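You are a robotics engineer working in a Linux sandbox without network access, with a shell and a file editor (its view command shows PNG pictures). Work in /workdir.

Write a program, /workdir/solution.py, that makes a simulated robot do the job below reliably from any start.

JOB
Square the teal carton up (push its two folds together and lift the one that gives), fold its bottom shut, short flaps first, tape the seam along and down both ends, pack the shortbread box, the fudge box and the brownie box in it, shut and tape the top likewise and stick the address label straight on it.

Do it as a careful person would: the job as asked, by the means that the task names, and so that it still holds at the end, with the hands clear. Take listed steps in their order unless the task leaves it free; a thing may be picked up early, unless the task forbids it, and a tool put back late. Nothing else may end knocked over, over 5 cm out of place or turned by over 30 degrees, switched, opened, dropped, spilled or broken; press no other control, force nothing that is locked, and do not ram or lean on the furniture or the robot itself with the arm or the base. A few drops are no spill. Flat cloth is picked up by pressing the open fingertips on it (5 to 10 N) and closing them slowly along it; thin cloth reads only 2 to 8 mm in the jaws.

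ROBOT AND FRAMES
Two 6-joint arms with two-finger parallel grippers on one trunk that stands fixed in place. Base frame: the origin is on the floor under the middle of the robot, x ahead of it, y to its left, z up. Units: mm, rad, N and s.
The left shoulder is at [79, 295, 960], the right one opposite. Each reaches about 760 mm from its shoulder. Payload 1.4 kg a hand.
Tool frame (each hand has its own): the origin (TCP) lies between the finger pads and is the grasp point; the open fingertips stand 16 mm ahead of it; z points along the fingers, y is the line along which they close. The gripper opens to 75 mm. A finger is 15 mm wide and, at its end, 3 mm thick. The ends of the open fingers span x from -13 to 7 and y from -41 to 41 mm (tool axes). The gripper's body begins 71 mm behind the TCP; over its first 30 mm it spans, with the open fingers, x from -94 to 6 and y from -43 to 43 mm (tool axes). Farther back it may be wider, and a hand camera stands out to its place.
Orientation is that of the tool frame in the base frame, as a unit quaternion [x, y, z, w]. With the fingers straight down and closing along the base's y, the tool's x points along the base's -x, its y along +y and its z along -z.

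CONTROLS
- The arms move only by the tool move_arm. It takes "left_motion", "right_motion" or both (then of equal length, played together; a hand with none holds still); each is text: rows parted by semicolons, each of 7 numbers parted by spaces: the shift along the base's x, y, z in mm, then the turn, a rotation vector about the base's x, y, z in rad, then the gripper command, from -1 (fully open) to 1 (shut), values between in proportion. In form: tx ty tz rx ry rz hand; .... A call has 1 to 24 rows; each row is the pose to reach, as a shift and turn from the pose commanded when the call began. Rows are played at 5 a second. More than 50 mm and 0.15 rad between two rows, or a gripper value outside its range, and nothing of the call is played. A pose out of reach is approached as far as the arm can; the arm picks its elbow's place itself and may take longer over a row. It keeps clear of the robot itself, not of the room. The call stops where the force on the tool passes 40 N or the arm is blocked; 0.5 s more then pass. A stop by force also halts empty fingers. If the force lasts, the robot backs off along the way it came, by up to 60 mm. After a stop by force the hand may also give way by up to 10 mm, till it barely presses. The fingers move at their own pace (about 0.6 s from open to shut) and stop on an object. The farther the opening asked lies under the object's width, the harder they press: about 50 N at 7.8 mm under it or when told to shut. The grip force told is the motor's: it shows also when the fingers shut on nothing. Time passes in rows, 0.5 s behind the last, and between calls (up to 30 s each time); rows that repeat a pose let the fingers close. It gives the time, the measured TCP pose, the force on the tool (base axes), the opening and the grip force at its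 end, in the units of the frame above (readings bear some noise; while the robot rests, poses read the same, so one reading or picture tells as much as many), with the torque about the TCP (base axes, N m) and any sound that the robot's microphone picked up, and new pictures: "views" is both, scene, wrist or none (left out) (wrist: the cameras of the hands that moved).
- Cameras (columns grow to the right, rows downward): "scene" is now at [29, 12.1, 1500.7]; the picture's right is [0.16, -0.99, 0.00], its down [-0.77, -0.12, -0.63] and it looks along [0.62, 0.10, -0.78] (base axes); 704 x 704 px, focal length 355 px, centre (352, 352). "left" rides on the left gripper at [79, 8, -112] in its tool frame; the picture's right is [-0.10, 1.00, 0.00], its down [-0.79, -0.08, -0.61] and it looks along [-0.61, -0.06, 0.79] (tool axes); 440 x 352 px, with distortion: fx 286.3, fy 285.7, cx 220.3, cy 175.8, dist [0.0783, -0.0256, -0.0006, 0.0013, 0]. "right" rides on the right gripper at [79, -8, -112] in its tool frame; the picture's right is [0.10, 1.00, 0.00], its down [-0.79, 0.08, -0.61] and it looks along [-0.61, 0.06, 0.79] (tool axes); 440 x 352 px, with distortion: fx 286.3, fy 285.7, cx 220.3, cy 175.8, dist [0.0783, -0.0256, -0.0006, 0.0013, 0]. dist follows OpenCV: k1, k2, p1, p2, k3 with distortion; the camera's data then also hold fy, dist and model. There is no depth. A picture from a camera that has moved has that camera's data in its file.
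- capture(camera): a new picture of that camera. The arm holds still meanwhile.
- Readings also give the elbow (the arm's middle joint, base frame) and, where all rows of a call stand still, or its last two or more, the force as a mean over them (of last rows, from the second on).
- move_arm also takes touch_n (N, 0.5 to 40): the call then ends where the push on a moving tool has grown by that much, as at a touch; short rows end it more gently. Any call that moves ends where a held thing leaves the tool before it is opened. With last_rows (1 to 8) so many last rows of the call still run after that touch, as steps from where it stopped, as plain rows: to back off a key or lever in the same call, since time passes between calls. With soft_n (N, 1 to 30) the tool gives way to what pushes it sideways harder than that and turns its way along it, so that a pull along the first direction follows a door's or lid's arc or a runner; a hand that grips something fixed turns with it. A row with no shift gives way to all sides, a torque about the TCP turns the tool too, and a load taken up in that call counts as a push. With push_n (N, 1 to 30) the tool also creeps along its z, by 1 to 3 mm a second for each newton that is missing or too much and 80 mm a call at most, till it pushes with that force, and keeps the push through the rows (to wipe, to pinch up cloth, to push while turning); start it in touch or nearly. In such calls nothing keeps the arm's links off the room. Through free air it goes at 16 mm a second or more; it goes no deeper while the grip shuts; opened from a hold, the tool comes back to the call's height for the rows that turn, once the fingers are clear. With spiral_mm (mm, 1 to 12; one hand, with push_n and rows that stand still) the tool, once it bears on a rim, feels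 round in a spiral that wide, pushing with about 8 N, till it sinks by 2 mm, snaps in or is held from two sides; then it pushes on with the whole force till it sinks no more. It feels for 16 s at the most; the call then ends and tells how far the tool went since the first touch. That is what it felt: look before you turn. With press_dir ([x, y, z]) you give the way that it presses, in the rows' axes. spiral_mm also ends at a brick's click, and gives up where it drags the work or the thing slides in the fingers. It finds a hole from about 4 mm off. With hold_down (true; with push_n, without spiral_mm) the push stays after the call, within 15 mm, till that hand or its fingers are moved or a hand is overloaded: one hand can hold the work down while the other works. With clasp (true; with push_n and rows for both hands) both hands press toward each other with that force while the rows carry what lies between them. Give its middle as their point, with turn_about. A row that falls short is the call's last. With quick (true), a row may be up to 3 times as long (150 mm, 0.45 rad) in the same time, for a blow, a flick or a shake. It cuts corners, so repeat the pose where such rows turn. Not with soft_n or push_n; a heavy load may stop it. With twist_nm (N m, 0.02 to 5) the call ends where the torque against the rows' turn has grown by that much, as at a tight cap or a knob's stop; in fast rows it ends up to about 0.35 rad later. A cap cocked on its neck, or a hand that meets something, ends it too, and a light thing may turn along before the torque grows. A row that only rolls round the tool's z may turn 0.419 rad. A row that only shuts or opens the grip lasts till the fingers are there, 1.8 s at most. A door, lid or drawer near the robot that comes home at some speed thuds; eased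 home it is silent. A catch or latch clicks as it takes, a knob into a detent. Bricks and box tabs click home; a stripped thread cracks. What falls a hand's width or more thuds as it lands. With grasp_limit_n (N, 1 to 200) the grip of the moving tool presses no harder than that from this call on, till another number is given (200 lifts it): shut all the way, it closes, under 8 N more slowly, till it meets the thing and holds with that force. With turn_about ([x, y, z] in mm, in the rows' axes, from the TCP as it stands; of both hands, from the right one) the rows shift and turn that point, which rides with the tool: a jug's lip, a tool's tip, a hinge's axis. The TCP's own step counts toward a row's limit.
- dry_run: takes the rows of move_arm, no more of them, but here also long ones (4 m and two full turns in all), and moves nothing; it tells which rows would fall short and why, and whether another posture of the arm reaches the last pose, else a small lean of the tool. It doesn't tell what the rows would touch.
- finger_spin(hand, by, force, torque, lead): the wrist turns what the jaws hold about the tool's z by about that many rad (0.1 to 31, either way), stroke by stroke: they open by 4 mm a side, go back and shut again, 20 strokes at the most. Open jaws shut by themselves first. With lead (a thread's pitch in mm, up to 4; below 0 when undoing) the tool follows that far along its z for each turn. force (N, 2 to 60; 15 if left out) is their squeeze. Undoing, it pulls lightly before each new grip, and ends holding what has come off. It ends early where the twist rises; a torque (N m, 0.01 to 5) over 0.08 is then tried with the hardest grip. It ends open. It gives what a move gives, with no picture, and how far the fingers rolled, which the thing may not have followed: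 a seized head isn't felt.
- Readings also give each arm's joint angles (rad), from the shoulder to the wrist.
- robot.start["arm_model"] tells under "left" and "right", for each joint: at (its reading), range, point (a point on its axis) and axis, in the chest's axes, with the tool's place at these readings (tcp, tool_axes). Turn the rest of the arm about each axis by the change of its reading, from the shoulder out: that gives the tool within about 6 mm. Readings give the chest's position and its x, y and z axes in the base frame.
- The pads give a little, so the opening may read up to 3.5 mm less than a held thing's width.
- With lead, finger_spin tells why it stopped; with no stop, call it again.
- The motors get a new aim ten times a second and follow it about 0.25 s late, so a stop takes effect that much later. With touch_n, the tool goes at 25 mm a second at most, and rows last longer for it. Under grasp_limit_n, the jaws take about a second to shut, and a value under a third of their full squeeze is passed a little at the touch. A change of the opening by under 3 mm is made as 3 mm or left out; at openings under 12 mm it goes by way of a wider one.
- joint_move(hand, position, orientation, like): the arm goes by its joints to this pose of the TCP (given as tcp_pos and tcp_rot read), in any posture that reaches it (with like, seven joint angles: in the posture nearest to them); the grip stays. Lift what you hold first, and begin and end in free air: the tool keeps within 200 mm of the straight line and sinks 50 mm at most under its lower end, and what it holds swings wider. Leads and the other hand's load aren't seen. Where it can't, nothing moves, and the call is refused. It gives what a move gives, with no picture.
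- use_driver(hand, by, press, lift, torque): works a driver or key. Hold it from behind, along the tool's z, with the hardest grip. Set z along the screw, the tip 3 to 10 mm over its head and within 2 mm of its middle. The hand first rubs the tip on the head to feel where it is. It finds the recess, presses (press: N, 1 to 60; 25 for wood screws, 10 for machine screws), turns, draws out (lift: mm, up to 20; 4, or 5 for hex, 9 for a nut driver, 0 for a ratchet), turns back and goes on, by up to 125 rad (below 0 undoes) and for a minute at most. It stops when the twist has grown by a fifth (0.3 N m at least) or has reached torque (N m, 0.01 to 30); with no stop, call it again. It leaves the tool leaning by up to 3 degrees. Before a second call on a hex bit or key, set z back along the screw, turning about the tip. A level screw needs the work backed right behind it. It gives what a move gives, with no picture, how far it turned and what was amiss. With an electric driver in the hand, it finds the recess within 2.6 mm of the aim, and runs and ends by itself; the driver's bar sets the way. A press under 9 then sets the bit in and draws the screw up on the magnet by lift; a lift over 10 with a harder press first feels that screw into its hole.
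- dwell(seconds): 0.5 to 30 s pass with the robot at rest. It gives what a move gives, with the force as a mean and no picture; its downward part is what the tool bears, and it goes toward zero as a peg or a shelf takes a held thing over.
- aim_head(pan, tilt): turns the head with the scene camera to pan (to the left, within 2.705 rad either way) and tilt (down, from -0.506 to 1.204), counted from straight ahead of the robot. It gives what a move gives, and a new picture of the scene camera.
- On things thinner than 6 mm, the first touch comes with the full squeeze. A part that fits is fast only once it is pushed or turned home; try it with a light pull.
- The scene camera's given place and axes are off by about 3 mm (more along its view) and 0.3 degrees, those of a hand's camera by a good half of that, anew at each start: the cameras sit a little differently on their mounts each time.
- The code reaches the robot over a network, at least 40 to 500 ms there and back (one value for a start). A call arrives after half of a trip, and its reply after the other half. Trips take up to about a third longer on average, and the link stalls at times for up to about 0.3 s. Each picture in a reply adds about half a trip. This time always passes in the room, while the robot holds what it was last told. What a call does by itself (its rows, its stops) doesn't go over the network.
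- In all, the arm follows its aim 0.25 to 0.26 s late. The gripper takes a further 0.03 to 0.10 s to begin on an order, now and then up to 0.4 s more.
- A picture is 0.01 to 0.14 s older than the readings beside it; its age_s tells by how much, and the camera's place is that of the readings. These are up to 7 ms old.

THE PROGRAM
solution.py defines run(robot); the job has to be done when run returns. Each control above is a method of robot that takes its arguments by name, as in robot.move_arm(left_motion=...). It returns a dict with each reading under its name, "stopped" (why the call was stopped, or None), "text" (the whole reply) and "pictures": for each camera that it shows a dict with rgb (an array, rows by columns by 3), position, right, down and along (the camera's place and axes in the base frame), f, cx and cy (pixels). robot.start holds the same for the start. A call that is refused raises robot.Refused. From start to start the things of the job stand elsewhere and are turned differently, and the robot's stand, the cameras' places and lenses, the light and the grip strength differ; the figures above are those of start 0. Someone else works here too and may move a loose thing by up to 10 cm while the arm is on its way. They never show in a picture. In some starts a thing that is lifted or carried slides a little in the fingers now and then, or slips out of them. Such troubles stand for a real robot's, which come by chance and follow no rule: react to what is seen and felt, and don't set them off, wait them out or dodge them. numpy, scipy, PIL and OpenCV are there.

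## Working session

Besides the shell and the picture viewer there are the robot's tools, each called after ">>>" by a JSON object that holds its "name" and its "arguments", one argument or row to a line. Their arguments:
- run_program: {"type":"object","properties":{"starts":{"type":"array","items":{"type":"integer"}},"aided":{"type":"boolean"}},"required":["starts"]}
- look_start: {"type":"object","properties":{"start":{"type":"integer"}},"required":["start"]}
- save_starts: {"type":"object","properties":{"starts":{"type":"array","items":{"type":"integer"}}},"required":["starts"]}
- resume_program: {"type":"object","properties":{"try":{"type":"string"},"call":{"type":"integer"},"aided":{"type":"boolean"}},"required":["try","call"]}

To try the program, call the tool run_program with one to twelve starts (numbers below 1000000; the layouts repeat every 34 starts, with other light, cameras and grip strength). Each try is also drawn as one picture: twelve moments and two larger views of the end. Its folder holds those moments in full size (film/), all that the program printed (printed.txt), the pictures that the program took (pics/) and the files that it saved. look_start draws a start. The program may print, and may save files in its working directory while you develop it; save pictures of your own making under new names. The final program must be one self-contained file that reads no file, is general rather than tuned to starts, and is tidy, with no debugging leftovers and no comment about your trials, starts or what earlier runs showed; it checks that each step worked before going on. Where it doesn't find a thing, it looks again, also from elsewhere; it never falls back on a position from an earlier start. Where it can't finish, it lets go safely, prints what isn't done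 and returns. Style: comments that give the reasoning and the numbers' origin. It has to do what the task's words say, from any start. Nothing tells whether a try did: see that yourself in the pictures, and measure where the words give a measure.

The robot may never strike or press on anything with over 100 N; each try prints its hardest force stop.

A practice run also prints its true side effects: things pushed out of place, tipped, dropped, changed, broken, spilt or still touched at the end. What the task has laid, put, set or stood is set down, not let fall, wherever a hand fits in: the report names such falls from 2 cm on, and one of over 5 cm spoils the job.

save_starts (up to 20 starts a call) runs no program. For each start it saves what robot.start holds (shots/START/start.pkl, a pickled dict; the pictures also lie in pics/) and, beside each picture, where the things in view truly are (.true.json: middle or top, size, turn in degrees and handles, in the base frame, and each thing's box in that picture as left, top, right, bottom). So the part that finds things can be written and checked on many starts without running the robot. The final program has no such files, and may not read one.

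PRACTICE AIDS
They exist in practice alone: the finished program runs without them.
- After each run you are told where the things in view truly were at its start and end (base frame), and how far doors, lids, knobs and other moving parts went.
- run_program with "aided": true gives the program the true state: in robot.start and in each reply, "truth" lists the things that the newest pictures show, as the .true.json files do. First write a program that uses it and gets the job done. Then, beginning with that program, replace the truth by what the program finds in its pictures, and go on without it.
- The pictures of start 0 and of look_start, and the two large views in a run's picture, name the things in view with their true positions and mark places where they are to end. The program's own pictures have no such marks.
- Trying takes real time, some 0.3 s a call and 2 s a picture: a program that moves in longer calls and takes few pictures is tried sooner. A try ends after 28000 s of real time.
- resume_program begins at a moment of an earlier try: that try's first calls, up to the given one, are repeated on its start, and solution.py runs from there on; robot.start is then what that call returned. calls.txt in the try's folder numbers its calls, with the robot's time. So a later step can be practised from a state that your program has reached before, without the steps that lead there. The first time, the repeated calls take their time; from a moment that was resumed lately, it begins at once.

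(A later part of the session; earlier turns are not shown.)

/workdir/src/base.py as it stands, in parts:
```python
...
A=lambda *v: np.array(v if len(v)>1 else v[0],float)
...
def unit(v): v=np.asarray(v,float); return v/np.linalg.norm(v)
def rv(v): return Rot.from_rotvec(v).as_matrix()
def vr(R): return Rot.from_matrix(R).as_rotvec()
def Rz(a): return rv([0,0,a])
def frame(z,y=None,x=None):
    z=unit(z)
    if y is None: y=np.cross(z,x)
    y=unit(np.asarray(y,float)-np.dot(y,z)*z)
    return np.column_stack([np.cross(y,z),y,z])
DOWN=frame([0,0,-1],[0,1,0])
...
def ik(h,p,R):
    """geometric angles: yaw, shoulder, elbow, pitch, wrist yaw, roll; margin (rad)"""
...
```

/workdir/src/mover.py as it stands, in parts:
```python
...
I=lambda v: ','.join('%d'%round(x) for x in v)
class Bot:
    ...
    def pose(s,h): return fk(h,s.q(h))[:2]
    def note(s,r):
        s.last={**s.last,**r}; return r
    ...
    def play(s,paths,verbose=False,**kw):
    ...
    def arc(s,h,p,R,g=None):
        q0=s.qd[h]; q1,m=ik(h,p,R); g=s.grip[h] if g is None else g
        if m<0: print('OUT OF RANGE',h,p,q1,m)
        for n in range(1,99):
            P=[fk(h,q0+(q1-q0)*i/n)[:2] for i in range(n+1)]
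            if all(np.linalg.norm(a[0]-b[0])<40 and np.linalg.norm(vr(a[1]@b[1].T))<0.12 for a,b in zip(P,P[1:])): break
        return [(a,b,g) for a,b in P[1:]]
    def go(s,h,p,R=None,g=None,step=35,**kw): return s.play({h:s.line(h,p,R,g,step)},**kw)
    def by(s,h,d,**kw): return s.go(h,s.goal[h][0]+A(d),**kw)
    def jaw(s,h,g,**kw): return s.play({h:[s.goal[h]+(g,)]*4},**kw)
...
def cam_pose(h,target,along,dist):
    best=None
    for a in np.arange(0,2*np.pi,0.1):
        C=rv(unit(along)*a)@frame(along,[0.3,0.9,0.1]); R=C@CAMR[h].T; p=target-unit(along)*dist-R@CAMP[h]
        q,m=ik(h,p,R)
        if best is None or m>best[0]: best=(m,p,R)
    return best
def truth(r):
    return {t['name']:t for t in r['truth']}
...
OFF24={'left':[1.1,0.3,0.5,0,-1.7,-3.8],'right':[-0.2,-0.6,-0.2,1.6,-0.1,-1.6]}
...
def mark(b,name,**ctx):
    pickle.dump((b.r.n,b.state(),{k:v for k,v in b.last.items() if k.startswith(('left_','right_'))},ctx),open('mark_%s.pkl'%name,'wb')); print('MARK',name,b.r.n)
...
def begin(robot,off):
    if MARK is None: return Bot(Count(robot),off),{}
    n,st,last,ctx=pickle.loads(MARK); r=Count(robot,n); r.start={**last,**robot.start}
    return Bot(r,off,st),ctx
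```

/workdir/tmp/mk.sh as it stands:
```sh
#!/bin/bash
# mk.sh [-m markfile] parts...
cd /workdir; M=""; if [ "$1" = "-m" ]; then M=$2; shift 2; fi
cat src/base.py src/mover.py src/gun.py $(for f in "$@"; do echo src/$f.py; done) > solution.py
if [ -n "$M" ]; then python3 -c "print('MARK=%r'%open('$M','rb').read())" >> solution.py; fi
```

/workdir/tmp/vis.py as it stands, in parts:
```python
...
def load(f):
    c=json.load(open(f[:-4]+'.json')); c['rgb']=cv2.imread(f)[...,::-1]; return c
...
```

View /workdir/tmp/s.png

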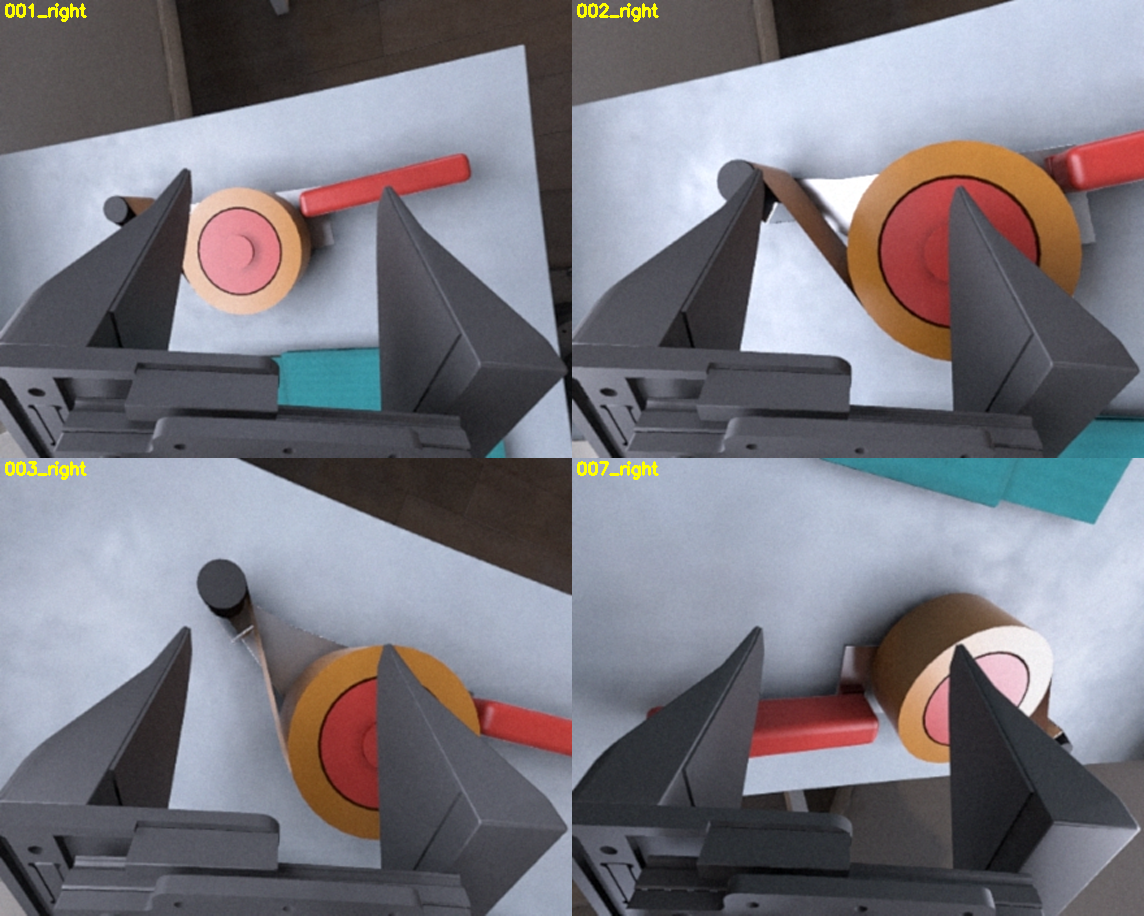

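```bash
cd /workdir; cat tmp/fake.py; cat > src/gun.py <<'E'
D=np.radians
O3=A(0,0,0)
def grip_of(lam,flip,u=52):
    z=A(np.sin(lam),0,-np.cos(lam)); R=frame(z,x=X*(1 if flip else -1))
    return A(u-235,29,-17)-16*z,R
GP,GT=grip_of(D(10),True)
GCOM=A(110-235,12+29,0)
def gunframe(s,psi):
    u=s*np.cos(psi)-Z*np.sin(psi); w=np.cross(Z,s)
    return np.column_stack([u,np.cross(w,u),w])
def hold(c,G,F=O3,load=5.):
    p=c+G@GP; R=G@GT; t=p+16*R[:,2]
    return (p,R,1,np.r_[load*Z+F,(np.cross(c+G@GCOM-t,load*Z)+np.cross(c-t,F))/1000])
def roller(b):
    p,R=b.pose('right'); G=R@GT.T; return p-G@GP,G
def pick_gun(b):
    R0=Rz(D(5))@DOWN
    b.play({'right':b.arc('right',A(300,-480,960),R0,g=-0.3)})
    t=truth(b.r.capture(camera='scene'))['red tape gun']; G=Rz(D(t['yaw'])); c=A(t['handles'][0])+G@A(235,-29,0)
    P,T=grip_of(0,False,40); p,R=c+G@P+3*Z,G@T
    b.go('right',p+70*Z,R); b.go('right',p,R,step=15); b.jaw('right',1)
    m=c+G@GCOM
    b.play({'right':[(m+Rz(a)@(p-m),Rz(a)@R,1) for a in D(np.arange(4,61,4))]}); b.jaw('right',-0.3); b.by('right',[0,0,110])
    t=truth(b.r.capture(camera='scene'))['red tape gun']; G=Rz(D(t['yaw'])); c=A(t['handles'][0])+G@A(235,-29,0); print(t)
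    p,R=hold(c,G)[:2]; print('q',ik('right',p,R))
    b.play({'right':b.arc('right',p+90*Z,R)}); b.go('right',p,R,step=15); b.jaw('right',1)
    b.play({'right':[hold(c+d*Z,G,O3,5*min(1,d/10+.5)) for d in (0,5,10,20,35,50,70,100,130,160,190)]})
    return c,G
def gun_to(b,c,G,F=O3,step=20,turn=0.09,**kw):
    p,R=b.goal['right']; G0=R@GT.T; c0=p-G0@GP; w=vr(G@G0.T)
    n=int(max(1,np.ceil(np.linalg.norm(c-c0)/step),np.ceil(np.linalg.norm(w)/turn)))
    return b.play({'right':[hold(c0+(c-c0)*i/n,rv(w*i/n)@G0,F) for i in range(1,n+1)]},**kw)
def gun_arc(b,c,G):
    path=[(p-R@GT.T@GP,R@GT.T) for p,R,g in b.arc('right',*hold(c,G)[:2])]; print('lowest roller',min(a[0][2] for a in path))
    b.play({'right':[hold(*a) for a in path]})
def gshow(b,tag,look=True):
    c,G=roller(b); p,R=b.goal['right']; G0=R@GT.T
    o='%s roller %s err %s %s F %s w%.0f'%(tag,I(c),I(c-(p-G0@GP)),I(np.degrees(vr(G@G0.T))),I(b.last['right_force']),b.last['right_grip_width'])
    if look:
        r=b.note(b.r.capture(camera='scene')); T=truth(r); t=T.get('red tape gun')
        if t and 'handles' in t: o+=' | handle %s ctr %s'%(I(G.T@(A(t['handles'][0])-c)+A(235,-29,0)),I(G.T@(A(t['centre'])-c)+A(235,-29,0)))
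        print(o); tapes(r)
    else: print(o)
def tapes(r):
    for t in r.get('truth',[]):
        if ('tape' in t['name'] or 'strip' in t['name']) and t['name']!='red tape gun': print('   ',{k:v for k,v in t.items() if k not in('box','foot_top_z')})
E
cat > src/e10.py <<'E'
def run(robot):
    b,_=begin(robot,OFF24)
    b.play({'left':b.arc('left',A(300,380,1000),DOWN)})
    c,G=pick_gun(b); gshow(b,'lifted')
    s=Rz(D(115))@X; c0=A(520,-230,765); G=gunframe(s,D(90))
    gun_arc(b,c0+70*Z,G); gshow(b,'over')
    mark(b,'gun')
    gun_to(b,c0,G,step=10); gshow(b,'touch')
    gun_to(b,c0,G,-4*Z); gshow(b,'4N')
    gun_to(b,c0,G,-8*Z); gshow(b,'8N')
    gun_to(b,c0+50*s,G,-8*Z,step=8); gshow(b,'50')
    gun_to(b,c0+100*s,G,-8*Z,step=8); gshow(b,'100')
    mark(b,'laid')
    gun_to(b,c0+100*s+30*Z,G,step=8); gshow(b,'up')
    print(b.last['text'])
E
tmp/mk.sh e10; python3 tmp/fake.py 24
```

```text
import sys,pickle,numpy as np,os
os.chdir('/workdir/tmp'); G={}; exec(open('../solution.py').read(),G); globals().update({k:G[k] for k in('A','rv','ik','SIDE','Rot')})
class Fake:
    class Refused(Exception): pass
    def __init__(s,n):
        s.start=pickle.load(open(f'../shots/{n}/start.pkl','rb')); s.T=list(pickle.load(open('layouts.pkl','rb'))[n].values()); s.start['truth']=s.T
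        s.P={h:(A(s.start[h+'_tcp_pos']),Rot.from_quat(s.start[h+'_tcp_rot']).as_matrix(),-1) for h in SIDE}
        if not any('gun' in t['name'] for t in s.T): s.T.append({'name':'red tape gun','centre':[504,-428,769],'yaw':5,'tilt':0,'handles':[[412,-453,769]]})
    def rep(s):
        r={'stopped':None,'text':'','truth':s.T,'pictures':s.start['pictures']}
        for h,(p,R,g) in s.P.items():
            q,_=ik(h,p,R); k=SIDE[h]
            r.update({h+'_tcp_pos':p,h+'_tcp_rot':Rot.from_matrix(R).as_quat(),h+'_force':[0,0,0],h+'_ft_torque':[0,0,0],h+'_grip_width':37.5*(1-g),h+'_joint angles':[-k*q[0],q[1],0,q[2],q[3],k*q[4]+np.pi/2,-k*q[5]]})
        return r
    def move_arm(s,**kw):
        for h in SIDE:
            if h+'_motion' in kw:
                v=A([float(x) for x in kw[h+'_motion'].split(';')[-1].split()]); p,R,g=s.P[h]; s.P[h]=(p+v[:3],rv(v[3:6])@R,v[6])
        return s.rep()
    def __getattr__(s,k): return lambda **kw:s.rep()
G['Bot'].show=lambda s,tag='',hs=0: print('.',tag,end=' '); rp=G['report']; G['report']=lambda b,*a,**k: G['truth'](b.r.capture())
f=Fake(int(sys.argv[1]) if len(sys.argv)>1 else 24)
if G['MARK']:
    st=pickle.loads(G['MARK'])[1]; f.P={h:st['cmd'][h]+(st['grip'][h],) for h in SIDE}; f.start.update(f.rep())
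G['run'](f)
{'name': 'red tape gun', 'centre': [504, -428, 769], 'yaw': 5, 'tilt': 0, 'handles': [[412, -453, 769]]}
q (array([-0.44,  0.62,  1.97,  0.4 ,  0.09,  2.62]), np.float64(-0.5617857110032758))
OUT OF RANGE right [ 461.03 -448.71  857.76] [-0.44  0.42  1.86  0.71  0.09  2.62] -0.5617857110032758Traceback (most recent call last):
  File "/workdir/tmp/fake.py", line 25, in <module>
    G['run'](f)
    ~~~~~~~~^^^
  File "<string>", line 270, in run
  File "<string>", line 246, in pick_gun
  File "<string>", line 120, in play
  File "<string>", line 113, in rows
Exception: JOINT LIMIT right [ 470.79 -433.04  861.55] [-0.43  0.48  1.74  0.79  0.08  2.15]
```

```bash
cd /workdir; python3 - <<'E'
s=open('src/gun.py').read()
s=s.replace("""    t=truth(b.r.capture(camera='scene'))['red tape gun']; G=Rz(D(t['yaw'])); c=A(t['handles'][0])+G@A(235,-29,0); print(t)
""","""    c=m+Rz(D(60))@(c-m); G=Rz(D(60))@G; t=truth(b.r.capture(camera='scene')).get('red tape gun'); print(t,c)
    if t and t['yaw']>40: G=Rz(D(t['yaw'])); c=A(t['handles'][0])+G@A(235,-29,0)
""")
open('src/gun.py','w').write(s)
E
tmp/mk.sh e10; python3 tmp/fake.py 24 | cut -c1-150
```

```text
{'name': 'red tape gun', 'centre': [504, -428, 769], 'yaw': 5, 'tilt': 0, 'handles': [[412, -453, 769]]} [ 610.52 -335.5   769.  ]
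q (array([-0.55,  1.08,  1.08,  1.  ,  0.17,  1.45]), np.float64(0.533343509276264))Traceback (most recent call last):
  File "/workdir/tmp/fake.py", line 25, in <module>
    G['run'](f)
    ~~~~~~~~^^^
  File "<string>", line 271, in run
  File "<string>", line 248, in pick_gun
  File "<string>", line 120, in play
  File "<string>", line 113, in rows
Exception: JOINT LIMIT right [ 505.73 -491.61  927.76] [-0.55  1.02  0.56  1.59  0.17  1.45]
```

```bash
cd /workdir; sed -i 's/(0,5,10,20,35,50,70,100,130,160,190)/(0,5,10,20,35,50,70,100)/; s/b.arc(.right.,p+90\*Z,R)/b.arc("right",p+80*Z,R)/' src/gun.py; tmp/mk.sh e10; python3 tmp/fake.py 24 | cut -c1-150
```

```text
{'name': 'red tape gun', 'centre': [504, -428, 769], 'yaw': 5, 'tilt': 0, 'handles': [[412, -453, 769]]} [ 610.52 -335.5   769.  ]
q (array([-0.55,  1.08,  1.08,  1.  ,  0.17,  1.45]), np.float64(0.533343509276264))
lifted roller 620,-331,914 err 9,4,45 2,-4,-1 F 0,0,0 w0 | handle 26,111,-124 ctr 88,40,-132
lowest roller 825.0194822950048
over roller 560,-231,887 err 40,-1,52 -1,-10,1 F 0,0,0 w0 | handle 329,95,248 ctr 345,112,155
MARK gun 18
touch roller 559,-231,803 err 39,-1,38 -1,-9,1 F 0,0,0 w0 | handle 250,104,233 ctr 264,121,141
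4N roller 529,-232,768 err 9,-2,3 -1,-2,1 F 0,0,0 w0 | handle 234,118,202 ctr 238,136,108
8N roller 496,-234,737 err -24,-4,-28 -2,4,1 F 0,0,0 w0 | handle 215,132,173 ctr 208,149,79
50 roller 478,-192,746 err -21,-7,-19 -2,3,0 F 0,0,0 w0 | handle 223,181,170 ctr 217,196,76
100 roller 455,-151,744 err -22,-11,-21 -2,4,0 F 0,0,0 w0 | handle 224,228,167 ctr 217,244,73
MARK laid 28
up roller 522,-128,854 err 44,12,59 2,-10,0 F 0,0,0 w0 | handle 286,218,248 ctr 303,234,156
```

>>> {"name": "run_program", "arguments": {
  "starts": [24],
  "aided": true
}}

```text
start 24: the program ran to its end; ended at 45 s after 30 calls; force stops 0; side effects: oc gun is still touched; picture: runs/028_start24/film.png
truly, at the start (base frame, mm): teal carton middle [475.0, -55.0, 742.0], turned -90.0 degrees; shortbread box middle [335.0, 226.0, 759.0], turned 105.0 degrees; teal carton inside top [430.0, -55.0, 818.0], turned -90.0 degrees; fudge box middle [483.0, 241.0, 756.0], turned 157.0 degrees; brownie box middle [641.0, -105.0, 758.0], turned -86.0 degrees; address label middle [593.0, 195.0, 815.0], turned -90.0 degrees; teal carton back bottom flap middle [386.0, -205.0, 751.0], turned to 0.0 degrees (shut 90.0, open 0.0); teal carton front bottom flap middle [386.0, -55.0, 742.0], turned to 0.0 degrees (shut 90.0, open 0.0); teal carton left bottom flap middle [390.0, -25.0, 748.0], turned to 0.0 degrees (shut 90.0, open 0.0); teal carton back wall middle [475.0, -205.0, 751.0], turned to 178.0 degrees (shut 90.0, open 0.0); swirl lollipop middle [448.0, 408.0, 779.0], turned -90.0 degrees; peppermint stick middle [401.0, 408.0, 772.0], turned 0.0 degrees; teal carton left wall middle [475.0, -25.0, 748.0], turned to 2.0 degrees (shut 90.0, open 0.0); teal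 carton back top flap middle [564.0, -205.0, 751.0], turned to 0.0 degrees (shut 90.0, open 0.0); green-dotted tree biscuit middle [555.0, 386.0, 783.0], turned 0.0 degrees; label feeder middle [631.0, 195.0, 777.0], turned -90.0 degrees
truly, at the end (base frame, mm): teal carton middle [475.0, -55.0, 742.0], turned -90.0 degrees; shortbread box middle [335.0, 226.0, 759.0], turned 105.0 degrees; teal carton inside top [430.0, -55.0, 818.0], turned -90.0 degrees; fudge box middle [483.0, 241.0, 756.0], turned 157.0 degrees; brownie box middle [641.0, -105.0, 758.0], turned -86.0 degrees; address label middle [593.0, 195.0, 815.0], turned -90.0 degrees; red tape gun middle [497.0, -184.0, 938.0], turned 61.0 degrees; teal carton back wall middle [475.0, -205.0, 751.0], turned to 178.0 degrees (shut 90.0, open 0.0); teal carton back top flap middle [564.0, -205.0, 751.0], turned to 0.0 degrees (shut 90.0, open 0.0); peppermint stick middle [401.0, 408.0, 772.0], turned 0.0 degrees; teal carton back bottom flap middle [386.0, -205.0, 751.0], turned to 0.0 degrees (shut 90.0, open 0.0); swirl lollipop middle [448.0, 408.0, 779.0], turned -90.0 degrees; swirl lollipop middle [448.0, 468.0, 779.0], turned -90.0 degrees; teal carton front top flap middle [564.0, -55.0, 742.0], turned to -0.0 degrees (shut 90.0, open 0.0); teal carton left wall middle [475.0, -25.0, 748.0], turned to 2.0 degrees (shut 90.0, open 0.0); teal carton left top flap middle [560.0, -25.0, 748.0], turned to 0.0 degrees (shut 90.0, open 0.0)
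truly, parts that move: teal carton back bottom flap turns from 90 (shut) to 0 (open) degrees: 0 at the start, 0 to 0 on the way, 0 at the end; teal carton front bottom flap turns from 90 (shut) to 0 (open) degrees: 0 at the start, 0 to 0 on the way, -0 at the end; teal carton left bottom flap turns from 90 (shut) to 0 (open) degrees: 0 at the start, 0 to 0 on the way, 0 at the end; teal carton back wall turns from 90 (shut) to 0 (open) degrees: 178 at the start, 178 to 178 on the way, 178 at the end; teal carton left wall turns from 90 (shut) to 0 (open) degrees: 2 at the start, 2 to 2 on the way, 2 at the end; teal carton back top flap turns from 90 (shut) to 0 (open) degrees: 0 at the start, 0 to 0 on the way, 0 at the end; teal carton front top flap turns from 90 (shut) to 0 (open) degrees: 0 at the start, 0 to 0 on the way, -0 at the end; teal carton left top flap turns from 90 (shut) to 0 (open) degrees: 0 at the start, 0 to 0 on the way, 0 at the end
{'name': 'red tape gun', 'centre': [508.0, -444.0, 769.0], 'size': [307.0, 125.0, 58.0], 'yaw': 62.0, 'tilt': 0, 'foot_top_z': [740.0, 798.0], 'handles': [[480.0, -535.0, 769.0]]} [ 610.52 -335.5   769.  ]
q (array([-0.56,  1.05,  1.14,  0.96,  0.17,  1.5 ]), np.float64(0.5583678494732771))
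lifted roller 617,-341,875 err 2,0,6 1,-1,-1 F 8,-5,-7 w22 | handle 1,-5,-3 ctr 94,12,-3
lowest roller 824.9881536686294
over roller 528,-232,844 err 8,-2,9 0,-1,0 F 7,-2,-5 w22 | handle 4,2,4 ctr 98,17,4
MARK gun 18
touch roller 526,-227,772 err 6,3,7 0,-1,1 F 1,-1,0 w22 | handle 2,2,4 ctr 96,17,4
4N roller 520,-228,763 err 0,2,-2 0,0,1 F 0,-1,4 w22 | handle 1,2,4 ctr 96,17,3
8N roller 519,-228,762 err -1,2,-3 0,0,0 F 0,-1,7 w22 | handle 0,1,4 ctr 94,17,3
50 roller 502,-192,764 err 3,-7,-1 -1,0,-1 F 4,0,4 w22 | handle 0,2,4 ctr 94,17,3
100 roller 483,-144,765 err 5,-4,0 -1,-1,-1 F 7,-1,2 w22 | handle 1,1,4 ctr 95,18,4
MARK laid 28
up roller 485,-138,801 err 7,2,6 1,-1,-1 F 0,-1,-10 w22 | handle 5,2,4 ctr 98,18,5
taken
```

```bash
cd /workdir; ls runs/028_start24/pics runs/028_start24/film | tr '\n' ' '; python3 - <<'E'
import cv2,glob,numpy as np
fs=sorted(glob.glob('runs/028_start24/pics/*scene.png'))[-3:]
ims=[cv2.resize(cv2.imread(f)[240:440,360:560],None,fx=2.2,fy=2.2,interpolation=cv2.INTER_CUBIC) for f in fs]
cv2.imwrite('tmp/s.png',np.hstack(ims))
E
```

```text
runs/028_start24/film: 00_0s.png 01_4s.png 02_16s.png 03_17s.png 04_29s.png 05_29s.png 06_35s.png 07_37s.png 08_39s.png 09_41s.png 10_45s.png 11_45s.png  runs/028_start24/pics: 000_left.json 000_left.png 000_right.json 000_right.png 000_scene.json 000_scene.png 003_scene.json 003_scene.png 012_scene.json 012_scene.png 020_scene.json 020_scene.png 023_scene.json 023_scene.png 025_scene.json 025_scene.png 027_scene.json 027_scene.png 029_scene.json 029_scene.png 031_scene.json 031_scene.png 033_scene.json 033_scene.png 035_scene.json 035_scene.png 
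```

View /workdir/tmp/s.png

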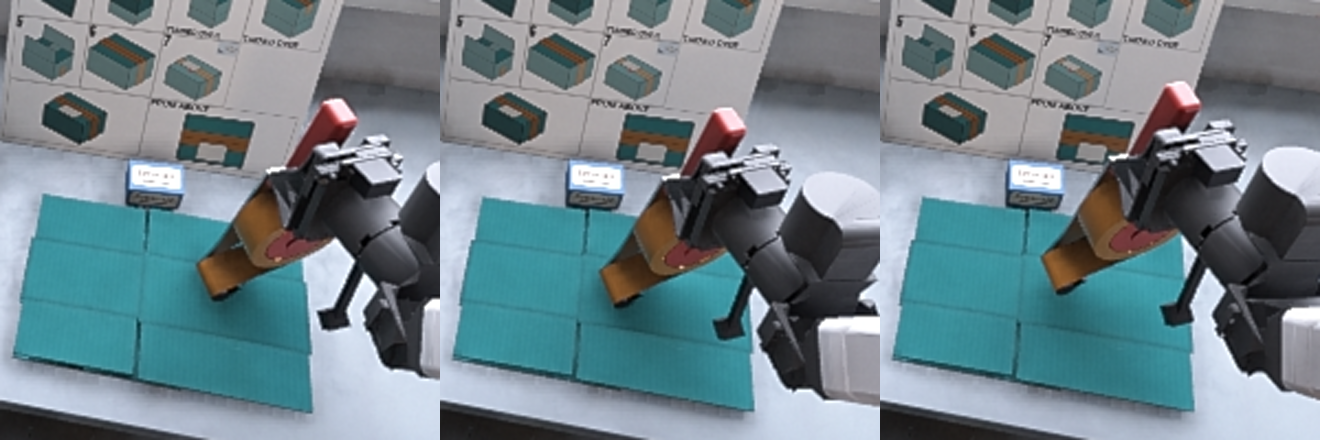

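```bash
cd /workdir; cat > src/e11.py <<'E'
def run(robot):
    b,_=begin(robot,OFF24)
    s=Rz(D(115))@X; c0=A(520,-230,765); G=gunframe(s,D(90)); w=G[:,2]
    m,p,R=cam_pose('left',c0+70*Z+A(0,0,10),unit(-s*0.5-w*0.8-0.15*Z),170); print(m,p)
    b.play({'left':b.arc('left',p+100*Z,R)}); b.go('left',p,R); b.r.capture(camera='left')
    b.by('left',[-30,200,100])
    for psi,F,d in ((90,18,1),(55,12,1),(120,12,1),(120,12,-1),(60,12,-1)):
        G=gunframe(s,D(psi)); a,e=(c0,c0+70*s)[::d]
        gun_to(b,a+30*Z,G); gun_to(b,a,G,step=10); gun_to(b,a,G,-F/2*Z); gun_to(b,a,G,-F*Z); b.r.dwell(seconds=1)
        gun_to(b,e,G,-F*Z,step=8); gshow(b,str((psi,F,d)))
        gun_to(b,e+30*Z,G,step=8)
E
tmp/mk.sh -m runs/028_start24/mark_gun.pkl e11; python3 tmp/fake.py 24 | cut -c1-150
```

```text
0.8202922345335728 [ 486.67 -230.48  846.4 ]
(90, 18, 1) roller 369,-198,679 err -121,-32,-86 -6,21,0 F 0,0,0 w0 | handle 162,216,98 ctr 127,230,10
(55, 12, 1) roller 492,-191,728 err 1,-25,-37 -7,-1,-1 F 0,0,0 w0 | handle 107,138,180 ctr 98,149,86
(120, 12, 1) roller 428,-183,704 err -62,-16,-61 -3,12,-1 F 0,0,0 w0 | handle 312,200,139 ctr 301,223,47
GUARD row 2 of 7 gap 8
GUARD row 2 of 3 gap 10
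GUARD row 0 of 2 gap 3
(120, 12, -1) roller 451,-237,700 err -69,-7,-65 -1,14,0 F 0,0,0 w0 | handle 274,149,140 ctr 262,173,48
(60, 12, -1) roller 519,-257,723 err -1,-27,-42 -7,0,-1 F 0,0,0 w0 | handle 146,79,180 ctr 135,91,86
```

```bash
cd /workdir; sed -i "s/b.by('left',\[-30,200,100\])/b.by('left',[-30,300,100])/" src/e11.py; tmp/mk.sh -m runs/028_start24/mark_gun.pkl e11; python3 tmp/fake.py 24 | grep -v roller | cut -c1-150
```

```text
0.8202922345335728 [ 486.67 -230.48  846.4 ]
```

>>> {"name": "resume_program", "arguments": {
  "try": "028_start24",
  "call": 18,
  "aided": true
}}

```text
start 24: the program crashed; ended at 53 s after 10 calls; force stops 0; side effects: oc gun is still touched; picture: runs/029_start24/film.png
truly, at the start (base frame, mm): teal carton middle [475.0, -55.0, 742.0], turned -90.0 degrees; shortbread box middle [335.0, 226.0, 759.0], turned 105.0 degrees; teal carton inside top [430.0, -55.0, 818.0], turned -90.0 degrees; fudge box middle [483.0, 241.0, 756.0], turned 157.0 degrees; brownie box middle [641.0, -105.0, 758.0], turned -86.0 degrees; address label middle [593.0, 195.0, 815.0], turned -90.0 degrees; teal carton back bottom flap middle [386.0, -205.0, 751.0], turned to 0.0 degrees (shut 90.0, open 0.0); teal carton front bottom flap middle [386.0, -55.0, 742.0], turned to 0.0 degrees (shut 90.0, open 0.0); teal carton left bottom flap middle [390.0, -25.0, 748.0], turned to 0.0 degrees (shut 90.0, open 0.0); teal carton back wall middle [475.0, -205.0, 751.0], turned to 178.0 degrees (shut 90.0, open 0.0); swirl lollipop middle [448.0, 408.0, 779.0], turned -90.0 degrees; peppermint stick middle [401.0, 408.0, 772.0], turned 0.0 degrees; teal carton left wall middle [475.0, -25.0, 748.0], turned to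 2.0 degrees (shut 90.0, open 0.0); teal carton back top flap middle [564.0, -205.0, 751.0], turned to 0.0 degrees (shut 90.0, open 0.0); green-dotted tree biscuit middle [555.0, 386.0, 783.0], turned 0.0 degrees; label feeder middle [631.0, 195.0, 777.0], turned -90.0 degrees
truly, at the end (base frame, mm): shortbread box middle [335.0, 226.0, 759.0], turned 105.0 degrees; teal carton inside top [430.0, -58.0, 822.0], turned -90.0 degrees; fudge box middle [483.0, 241.0, 756.0], turned 157.0 degrees; brownie box middle [641.0, -105.0, 758.0], turned -86.0 degrees; red tape gun middle [510.0, -225.0, 907.0], turned -52.0 degrees; teal carton back wall middle [475.0, -205.0, 749.0], turned to 178.0 degrees (shut 90.0, open 0.0); teal carton back top flap middle [564.0, -205.0, 749.0], turned to 0.0 degrees (shut 90.0, open 0.0); teal carton left wall middle [475.0, -25.0, 753.0], turned to 2.0 degrees (shut 90.0, open 0.0); teal carton left bottom flap middle [390.0, -25.0, 753.0], turned to -0.0 degrees (shut 90.0, open 0.0); teal carton back bottom flap middle [386.0, -205.0, 749.0], turned to 0.0 degrees (shut 90.0, open 0.0); teal carton left top flap middle [560.0, -25.0, 753.0], turned to -0.0 degrees (shut 90.0, open 0.0); teal carton front bottom flap middle [386.0, -55.0, 745.0], turned to 0.1 degrees (shut 90.0, open 0.0); teal carton front top flap middle [564.0, -55.0, 745.0], turned to 0.1 degrees (shut 90.0, open 0.0); label feeder middle [631.0, 195.0, 777.0], turned -90.0 degrees; carton leaflet middle [789.0, -80.0, 873.0], turned -90.0 degrees; peppermint stick middle [401.0, 408.0, 772.0], turned 0.0 degrees
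truly, parts that move: teal carton back bottom flap turns from 90 (shut) to 0 (open) degrees: 0 at the start, 0 to 0 on the way, 0 at the end; teal carton front bottom flap turns from 90 (shut) to 0 (open) degrees: 0 at the start, 0 to 0.1 on the way, 0.1 at the end; teal carton left bottom flap turns from 90 (shut) to 0 (open) degrees: 0 at the start, 0 to 0 on the way, -0 at the end; teal carton back wall turns from 90 (shut) to 0 (open) degrees: 178 at the start, 178 to 178 on the way, 178 at the end; teal carton left wall turns from 90 (shut) to 0 (open) degrees: 2 at the start, 2 to 2 on the way, 2 at the end; teal carton back top flap turns from 90 (shut) to 0 (open) degrees: 0 at the start, 0 to 0 on the way, 0 at the end; teal carton front top flap turns from 90 (shut) to 0 (open) degrees: 0 at the start, 0 to 0.1 on the way, 0.1 at the end; teal carton left top flap turns from 90 (shut) to 0 (open) degrees: 0 at the start, 0 to 0 on the way, -0 at the end
0.8202922345335728 [ 486.67 -230.48  846.4 ]
STOP stopped in row 9 (right hand): the arm was blocked; the commanded pose is now the measured one
Traceback (most recent call last):
  File "solution.py", line 277, in run
    gun_to(b,e,G,-F*Z,step=8); gshow(b,str((psi,F,d)))
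    ~~~~~~^^^^^^^^^^^^^^^^^^^
  File "solution.py", line 253, in gun_to
    return b.play({'right':[hold(c0+(c-c0)*i/n,rv(w*i/n)@G0,F) for i in range(1,n+1)]},**kw)
           ~~~~~~^^^^^^^^^^^^^^^^^^^^^^^^^^^^^^^^^^^^^^^^^^^^^^^^^^^^^^^^^^^^^^^^^^^^^^^^^^^
  File "solution.py", line 152, in play
    if s.strict: raise Exception(r['stopped'] or [l for l in r['text'].split('\n') if 'reach' in l][0])
                 ^^^^^^^^^^^^^^^^^^^^^^^^^^^^^^^^^^^^^^^^^^^^^^^^^^^^^^^^^^^^^^^^^^^^^^^^^^^^^^^^^^^^^^
Exception: stopped in row 9 (right hand): the arm was blocked; the commanded pose is now the measured one
```

```bash
cd /workdir; ls runs/029_start24/pics runs/029_start24/film | tr '\n' ' '; python3 - <<'E'
import cv2,glob,numpy as np
a=cv2.imread(sorted(glob.glob('runs/029_start24/pics/*left.png'))[-1]); b=cv2.imread(sorted(glob.glob('runs/029_start24/film/*.png'))[-1]); print(b.shape)
a=cv2.resize(a,None,fx=1.5,fy=1.5,interpolation=cv2.INTER_CUBIC); k=a.shape[0]/b.shape[0]; b=cv2.resize(b,None,fx=k,fy=k)
cv2.imwrite('tmp/s.png',np.hstack([a,b]))
E
```

```text
runs/029_start24/film: 00_0s.png 01_6s.png 02_13s.png 03_23s.png 04_29s.png 05_35s.png 06_35s.png 07_35s.png 08_41s.png 09_46s.png 10_53s.png 11_53s.png  runs/029_start24/pics: 024_scene.json 024_scene.png 028_left.json 028_left.png (400, 640, 3)
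```

View /workdir/tmp/s.png

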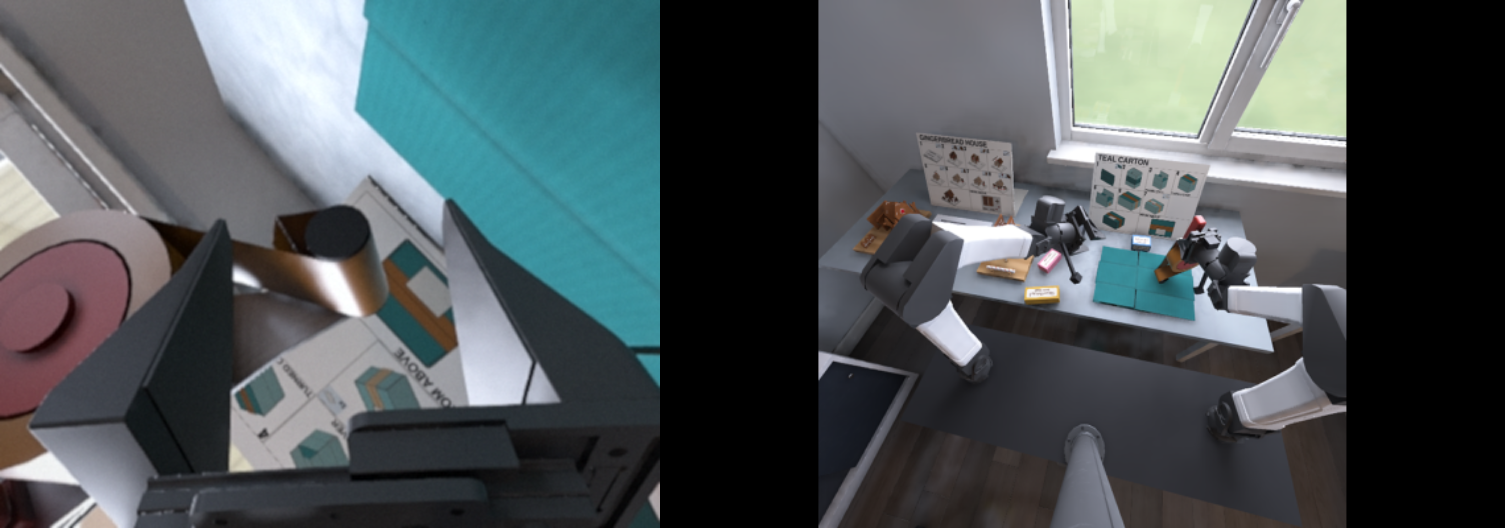

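```bash
cd /workdir; cat > src/e11.py <<'E'
def run(robot):
    b,_=begin(robot,OFF24); b.strict=False
    s=Rz(D(115))@X; c0=A(520,-230,765); G=gunframe(s,D(90)); w=G[:,2]
    for psi,F,d in ((52,9,1),(125,9,1),(125,9,-1),(52,9,-1),(75,9,1)):
        G=gunframe(s,D(psi)); a,e=(c0,c0+70*s)[::d]
        gun_to(b,a+30*Z,G); gun_to(b,a,G,step=10); gun_to(b,a,G,-F/2*Z); gun_to(b,a,G,-F*Z); b.r.dwell(seconds=1)
        gun_to(b,e,G,-F*Z,step=8); gshow(b,str((psi,F,d)))
        gun_to(b,e+30*Z,G,step=8)
E
tmp/mk.sh -m runs/028_start24/mark_gun.pkl e11; python3 tmp/fake.py 24 | grep -v roller | cut -c1-150
```

```text
(no output)
```

>>> {"name": "resume_program", "arguments": {
  "try": "028_start24",
  "call": 18,
  "aided": true
}}

```text
start 24: the program ran to its end; ended at 91 s after 40 calls; force stops 0; side effects: oc gun is still touched; picture: runs/030_start24/film.png
truly, at the start (base frame, mm): teal carton middle [475.0, -55.0, 742.0], turned -90.0 degrees; shortbread box middle [335.0, 226.0, 759.0], turned 105.0 degrees; teal carton inside top [430.0, -55.0, 818.0], turned -90.0 degrees; fudge box middle [483.0, 241.0, 756.0], turned 157.0 degrees; brownie box middle [641.0, -105.0, 758.0], turned -86.0 degrees; address label middle [593.0, 195.0, 815.0], turned -90.0 degrees; teal carton back bottom flap middle [386.0, -205.0, 751.0], turned to 0.0 degrees (shut 90.0, open 0.0); teal carton front bottom flap middle [386.0, -55.0, 742.0], turned to 0.0 degrees (shut 90.0, open 0.0); teal carton left bottom flap middle [390.0, -25.0, 748.0], turned to 0.0 degrees (shut 90.0, open 0.0); teal carton back wall middle [475.0, -205.0, 751.0], turned to 178.0 degrees (shut 90.0, open 0.0); swirl lollipop middle [448.0, 408.0, 779.0], turned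 -90.0 degrees; peppermint stick middle [401.0, 408.0, 772.0], turned 0.0 degrees; teal carton left wall middle [475.0, -25.0, 748.0], turned to 2.0 degrees (shut 90.0, open 0.0); teal carton back top flap middle [564.0, -205.0, 751.0], turned to 0.0 degrees (shut 90.0, open 0.0); green-dotted tree biscuit middle [555.0, 386.0, 783.0], turned 0.0 degrees; label feeder middle [631.0, 195.0, 777.0], turned -90.0 degrees
truly, at the end (base frame, mm): teal carton middle [475.0, -55.0, 742.0], turned -90.0 degrees; shortbread box middle [335.0, 226.0, 759.0], turned 105.0 degrees; teal carton inside top [430.0, -55.0, 818.0], turned -90.0 degrees; fudge box middle [483.0, 241.0, 756.0], turned 157.0 degrees; brownie box middle [641.0, -105.0, 758.0], turned -86.0 degrees; address label middle [593.0, 195.0, 815.0], turned -90.0 degrees; red tape gun middle [524.0, -243.0, 919.0], turned 112.0 degrees; teal carton back top flap middle [564.0, -205.0, 751.0], turned to 0.1 degrees (shut 90.0, open 0.0); teal carton back wall middle [475.0, -205.0, 751.0], turned to 178.0 degrees (shut 90.0, open 0.0); peppermint stick middle [401.0, 408.0, 772.0], turned 0.0 degrees; swirl lollipop middle [448.0, 408.0, 779.0], turned -90.0 degrees; teal carton back bottom flap middle [386.0, -205.0, 751.0], turned to 0.0 degrees (shut 90.0, open 0.0); swirl lollipop middle [448.0, 468.0, 779.0], turned -90.0 degrees; teal carton front top flap middle [564.0, -55.0, 742.0], turned to 0.0 degrees (shut 90.0, open 0.0); teal carton left top flap middle [560.0, -25.0, 748.0], turned to 0.0 degrees (shut 90.0, open 0.0); teal carton left wall middle [475.0, -25.0, 748.0], turned to 2.0 degrees (shut 90.0, open 0.0)
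truly, parts that move: teal carton back bottom flap turns from 90 (shut) to 0 (open) degrees: 0 at the start, 0 to 0 on the way, 0 at the end; teal carton front bottom flap turns from 90 (shut) to 0 (open) degrees: 0 at the start, 0 to 0 on the way, 0 at the end; teal carton left bottom flap turns from 90 (shut) to 0 (open) degrees: 0 at the start, 0 to 0 on the way, 0 at the end; teal carton back wall turns from 90 (shut) to 0 (open) degrees: 178 at the start, 178 to 178 on the way, 178 at the end; teal carton left wall turns from 90 (shut) to 0 (open) degrees: 2 at the start, 2 to 2 on the way, 2 at the end; teal carton back top flap turns from 90 (shut) to 0 (open) degrees: 0 at the start, 0 to 0.1 on the way, 0.1 at the end; teal carton front top flap turns from 90 (shut) to 0 (open) degrees: 0 at the start, 0 to 0 on the way, 0 at the end; teal carton left top flap turns from 90 (shut) to 0 (open) degrees: 0 at the start, 0 to 0 on the way, 0 at the end
(52, 9, 1) roller 498,-177,757 err 7,-11,-8 -2,-1,-1 F 5,-3,0 w22 | handle -1,4,4 ctr 94,18,3
(125, 9, 1) roller 492,-176,767 err 1,-9,2 -1,0,-1 F -1,-4,6 w22 | handle 1,0,5 ctr 95,18,4
(125, 9, -1) roller 520,-222,766 err 0,8,1 1,0,0 F 1,2,3 w22 | handle -1,-2,4 ctr 93,14,4
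(52, 9, -1) roller 517,-232,756 err -3,-2,-9 -1,0,0 F -5,2,4 w22 | handle 2,2,2 ctr 96,15,1
(75, 9, 1) roller 496,-176,762 err 6,-9,-3 -2,-1,-1 F 6,-2,1 w22 | handle 0,3,4 ctr 95,17,4
```

```bash
cd /workdir; python3 - <<'E'
import cv2,glob,numpy as np
fs=sorted(glob.glob('runs/030_start24/pics/*scene.png'))[-5:]
ims=[cv2.resize(cv2.imread(f)[270:440,400:560],None,fx=1.6,fy=1.6,interpolation=cv2.INTER_CUBIC) for f in fs]
cv2.imwrite('tmp/s.png',np.hstack(ims))
E
```

```text
(no output)
```

View /workdir/tmp/s.png

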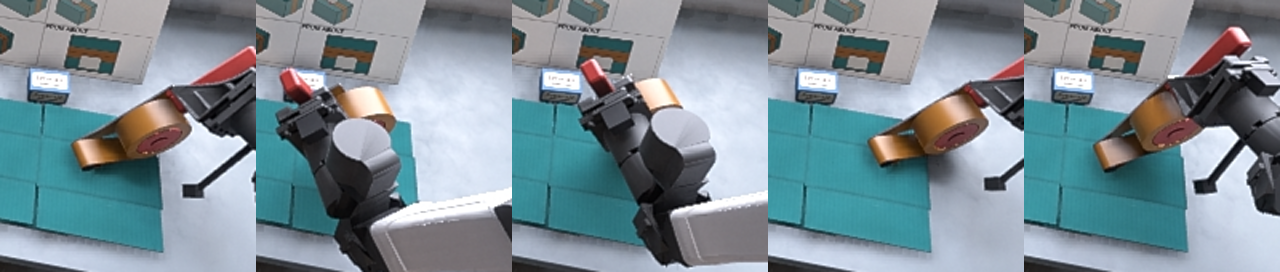

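```bash
cd /workdir; cat > tmp/lay2.py <<'E'
import pickle,numpy as np
L=pickle.load(open('tmp/layouts.pkl','rb'))
for n in range(34):
    T=L[n]; o='%2d'%n
    t=T.get('teal carton')
    if t: c=np.array(t['centre'][:2]); yaw=t['yaw']; f=''
    else:
        f='*'
        k=[k for k in T if k.startswith('teal carton') and 'axis' in T[k] and 'flap' in k and ('front' in k or 'back' in k or 'left' in k)]
        if not k: print(n,'none'); continue
        t=T[k[0]]; ax=np.array(t['axis'][:2]); ax=ax if ax[1]<0 else -ax; yaw=np.degrees(np.arctan2(ax[1],ax[0])); a=ax/np.linalg.norm(ax); U=np.array([-a[1],a[0]])
        c=np.array(t['centre'][:2])-a*{'front':0,'back':150,'left':-30}[k[0].split()[2]]-U*(1 if 'top' in k[0] else -1)*(85 if 'left' in k[0] else 89)
    a=np.array([np.cos(np.radians(yaw)),np.sin(np.radians(yaw))]); U=np.array([-a[1],a[0]])
    o+=' C%s %d,%d,%d'%(f,*c,yaw)
    for k,s in(('shortbread box','S'),('fudge box','F'),('brownie box','B'),('address label','L'),('red tape gun','G'),('carton leaflet','P')):
        if k in T: t=T[k]; o+=' %s %d,%d,%d'%(s,*t['centre'][:2],t['yaw'])
    print(o)
E
python3 tmp/lay2.py
```

```text
 0 C 486,-29,-80 S 407,251,3 F 555,188,-115 B 649,81,11 L 687,233,-115
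 1 C 386,-149,-85 S 458,19,18 F 426,113,-13 B 663,-52,94 L 589,118,-94
 2 C 438,-74,-92 S 376,121,-147 F 376,223,2 B 611,-57,-75 L 516,233,-89
 3 C* 375,-205,-90 S 281,-4,100 F 406,-51,-8 B 560,-170,-90 L 493,45,-90
 4 C 371,-35,-87 S 317,213,-123 F 477,236,49 B 599,20,-90 L 566,211,-89
 5 C 470,-224,-59 S 450,98,26 F 550,-24,-90 B 689,-85,-82 L 649,80,-110
 6 C* 475,-155,-90 S 370,70,-90 F 468,151,145 B 660,-120,-90 L 593,95,-90
 7 C 475,-205,-90 S 359,-9,-54 F 494,42,144 B 660,-170,-90 L 593,45,-90
 8 C* 525,-155,-90 S 404,90,107 F 537,12,176 B 710,-120,-90 L 643,95,-90
 9 C 375,-105,-90 S 317,45,176 F 397,161,-13 B 560,-70,-90 L 493,145,-90
10 C* 508,-171,-103 S 348,77,86 F 449,125,-93 B 470,0,3 L 556,82,-87
11 C 329,-72,-82 S 334,248,162 F 319,116,-28 B 558,38,-93 L 509,215,-81
12 C* 493,-223,-86 S 413,-24,-91 F 439,113,-4 B 703,-229,-94 L 539,20,-102
13 C 375,-205,-90 S 329,86,-27 F 404,-41,-17 B 560,-170,-90 L 493,45,-90
14 C 425,-155,-90 S 320,70,-90 F 416,29,28 B 610,-120,-90 L 543,95,-90
15 C 463,-170,-79 S 422,90,128 F 561,21,-10 B 705,-151,-94 L 660,118,-104
16 C* 437,-159,-90 S 311,18,13 F 439,23,52 B 595,-134,-91 L 528,56,-87
17 C 376,-120,-58 S 300,181,-85 F 431,108,-120 B 596,-51,-93 L 530,109,-99
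18 C* 425,-143,-100 S 299,112,-127 F 456,143,155 B 604,-12,-90 L 557,159,-80
19 C* 475,-55,-90 S 363,206,59 F 488,117,-115 B 660,-20,-90 L 593,195,-90 G 504,-428,5
20 C 350,-118,-96 S 348,76,-161 F 281,189,-161 B 550,-100,-84 L 505,171,-94
21 C 368,-125,-70 S 260,80,-46 F 449,171,82 B 555,-104,-97 L 530,170,-91
22 C 370,-179,-54 S 319,118,136 F 460,30,75 B 599,-75,-97 L 541,118,-81
23 C 522,-224,-97 S 411,-19,-103 F 563,2,142 B 699,-109,-78 L 661,76,-83
24 C 475,-55,-90 S 335,226,105 F 483,241,157 B 641,-105,-86 L 593,195,-90
25 C 425,-155,-90 S 320,70,-90 F 420,112,123 B 610,-120,-90 L 543,95,-90
26 C 401,-10,-103 S 308,197,95 F 407,189,-73 B 602,-61,-80 L 560,266,-89
27 C* 475,-155,-90 S 363,25,12 F 488,35,-55 B 660,-120,-90 L 593,95,-90
28 C 345,-118,-88 S 317,170,78 F 417,128,70 B 604,-102,-88 L 517,82,-84
29 C 346,-96,-104 S 260,183,149 F 408,109,-113 B 555,-64,-84 L 496,172,-98
30 C 482,-13,-62 S 411,218,-173 F 574,225,-106 B 702,16,-84 L 670,211,-84
31 C* 426,-240,-88 S 373,58,49 F 514,53,-96 B 650,-241,85 L 614,56,-70
32 C 494,-131,-85 S 371,93,-93 F 468,123,121 B 645,-66,-83 L 587,122,-86
33 C 398,-3,-84 S 249,246,-123 F 397,188,-162 B 557,11,-85 L 488,247,-89 G 417,-335,2
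```

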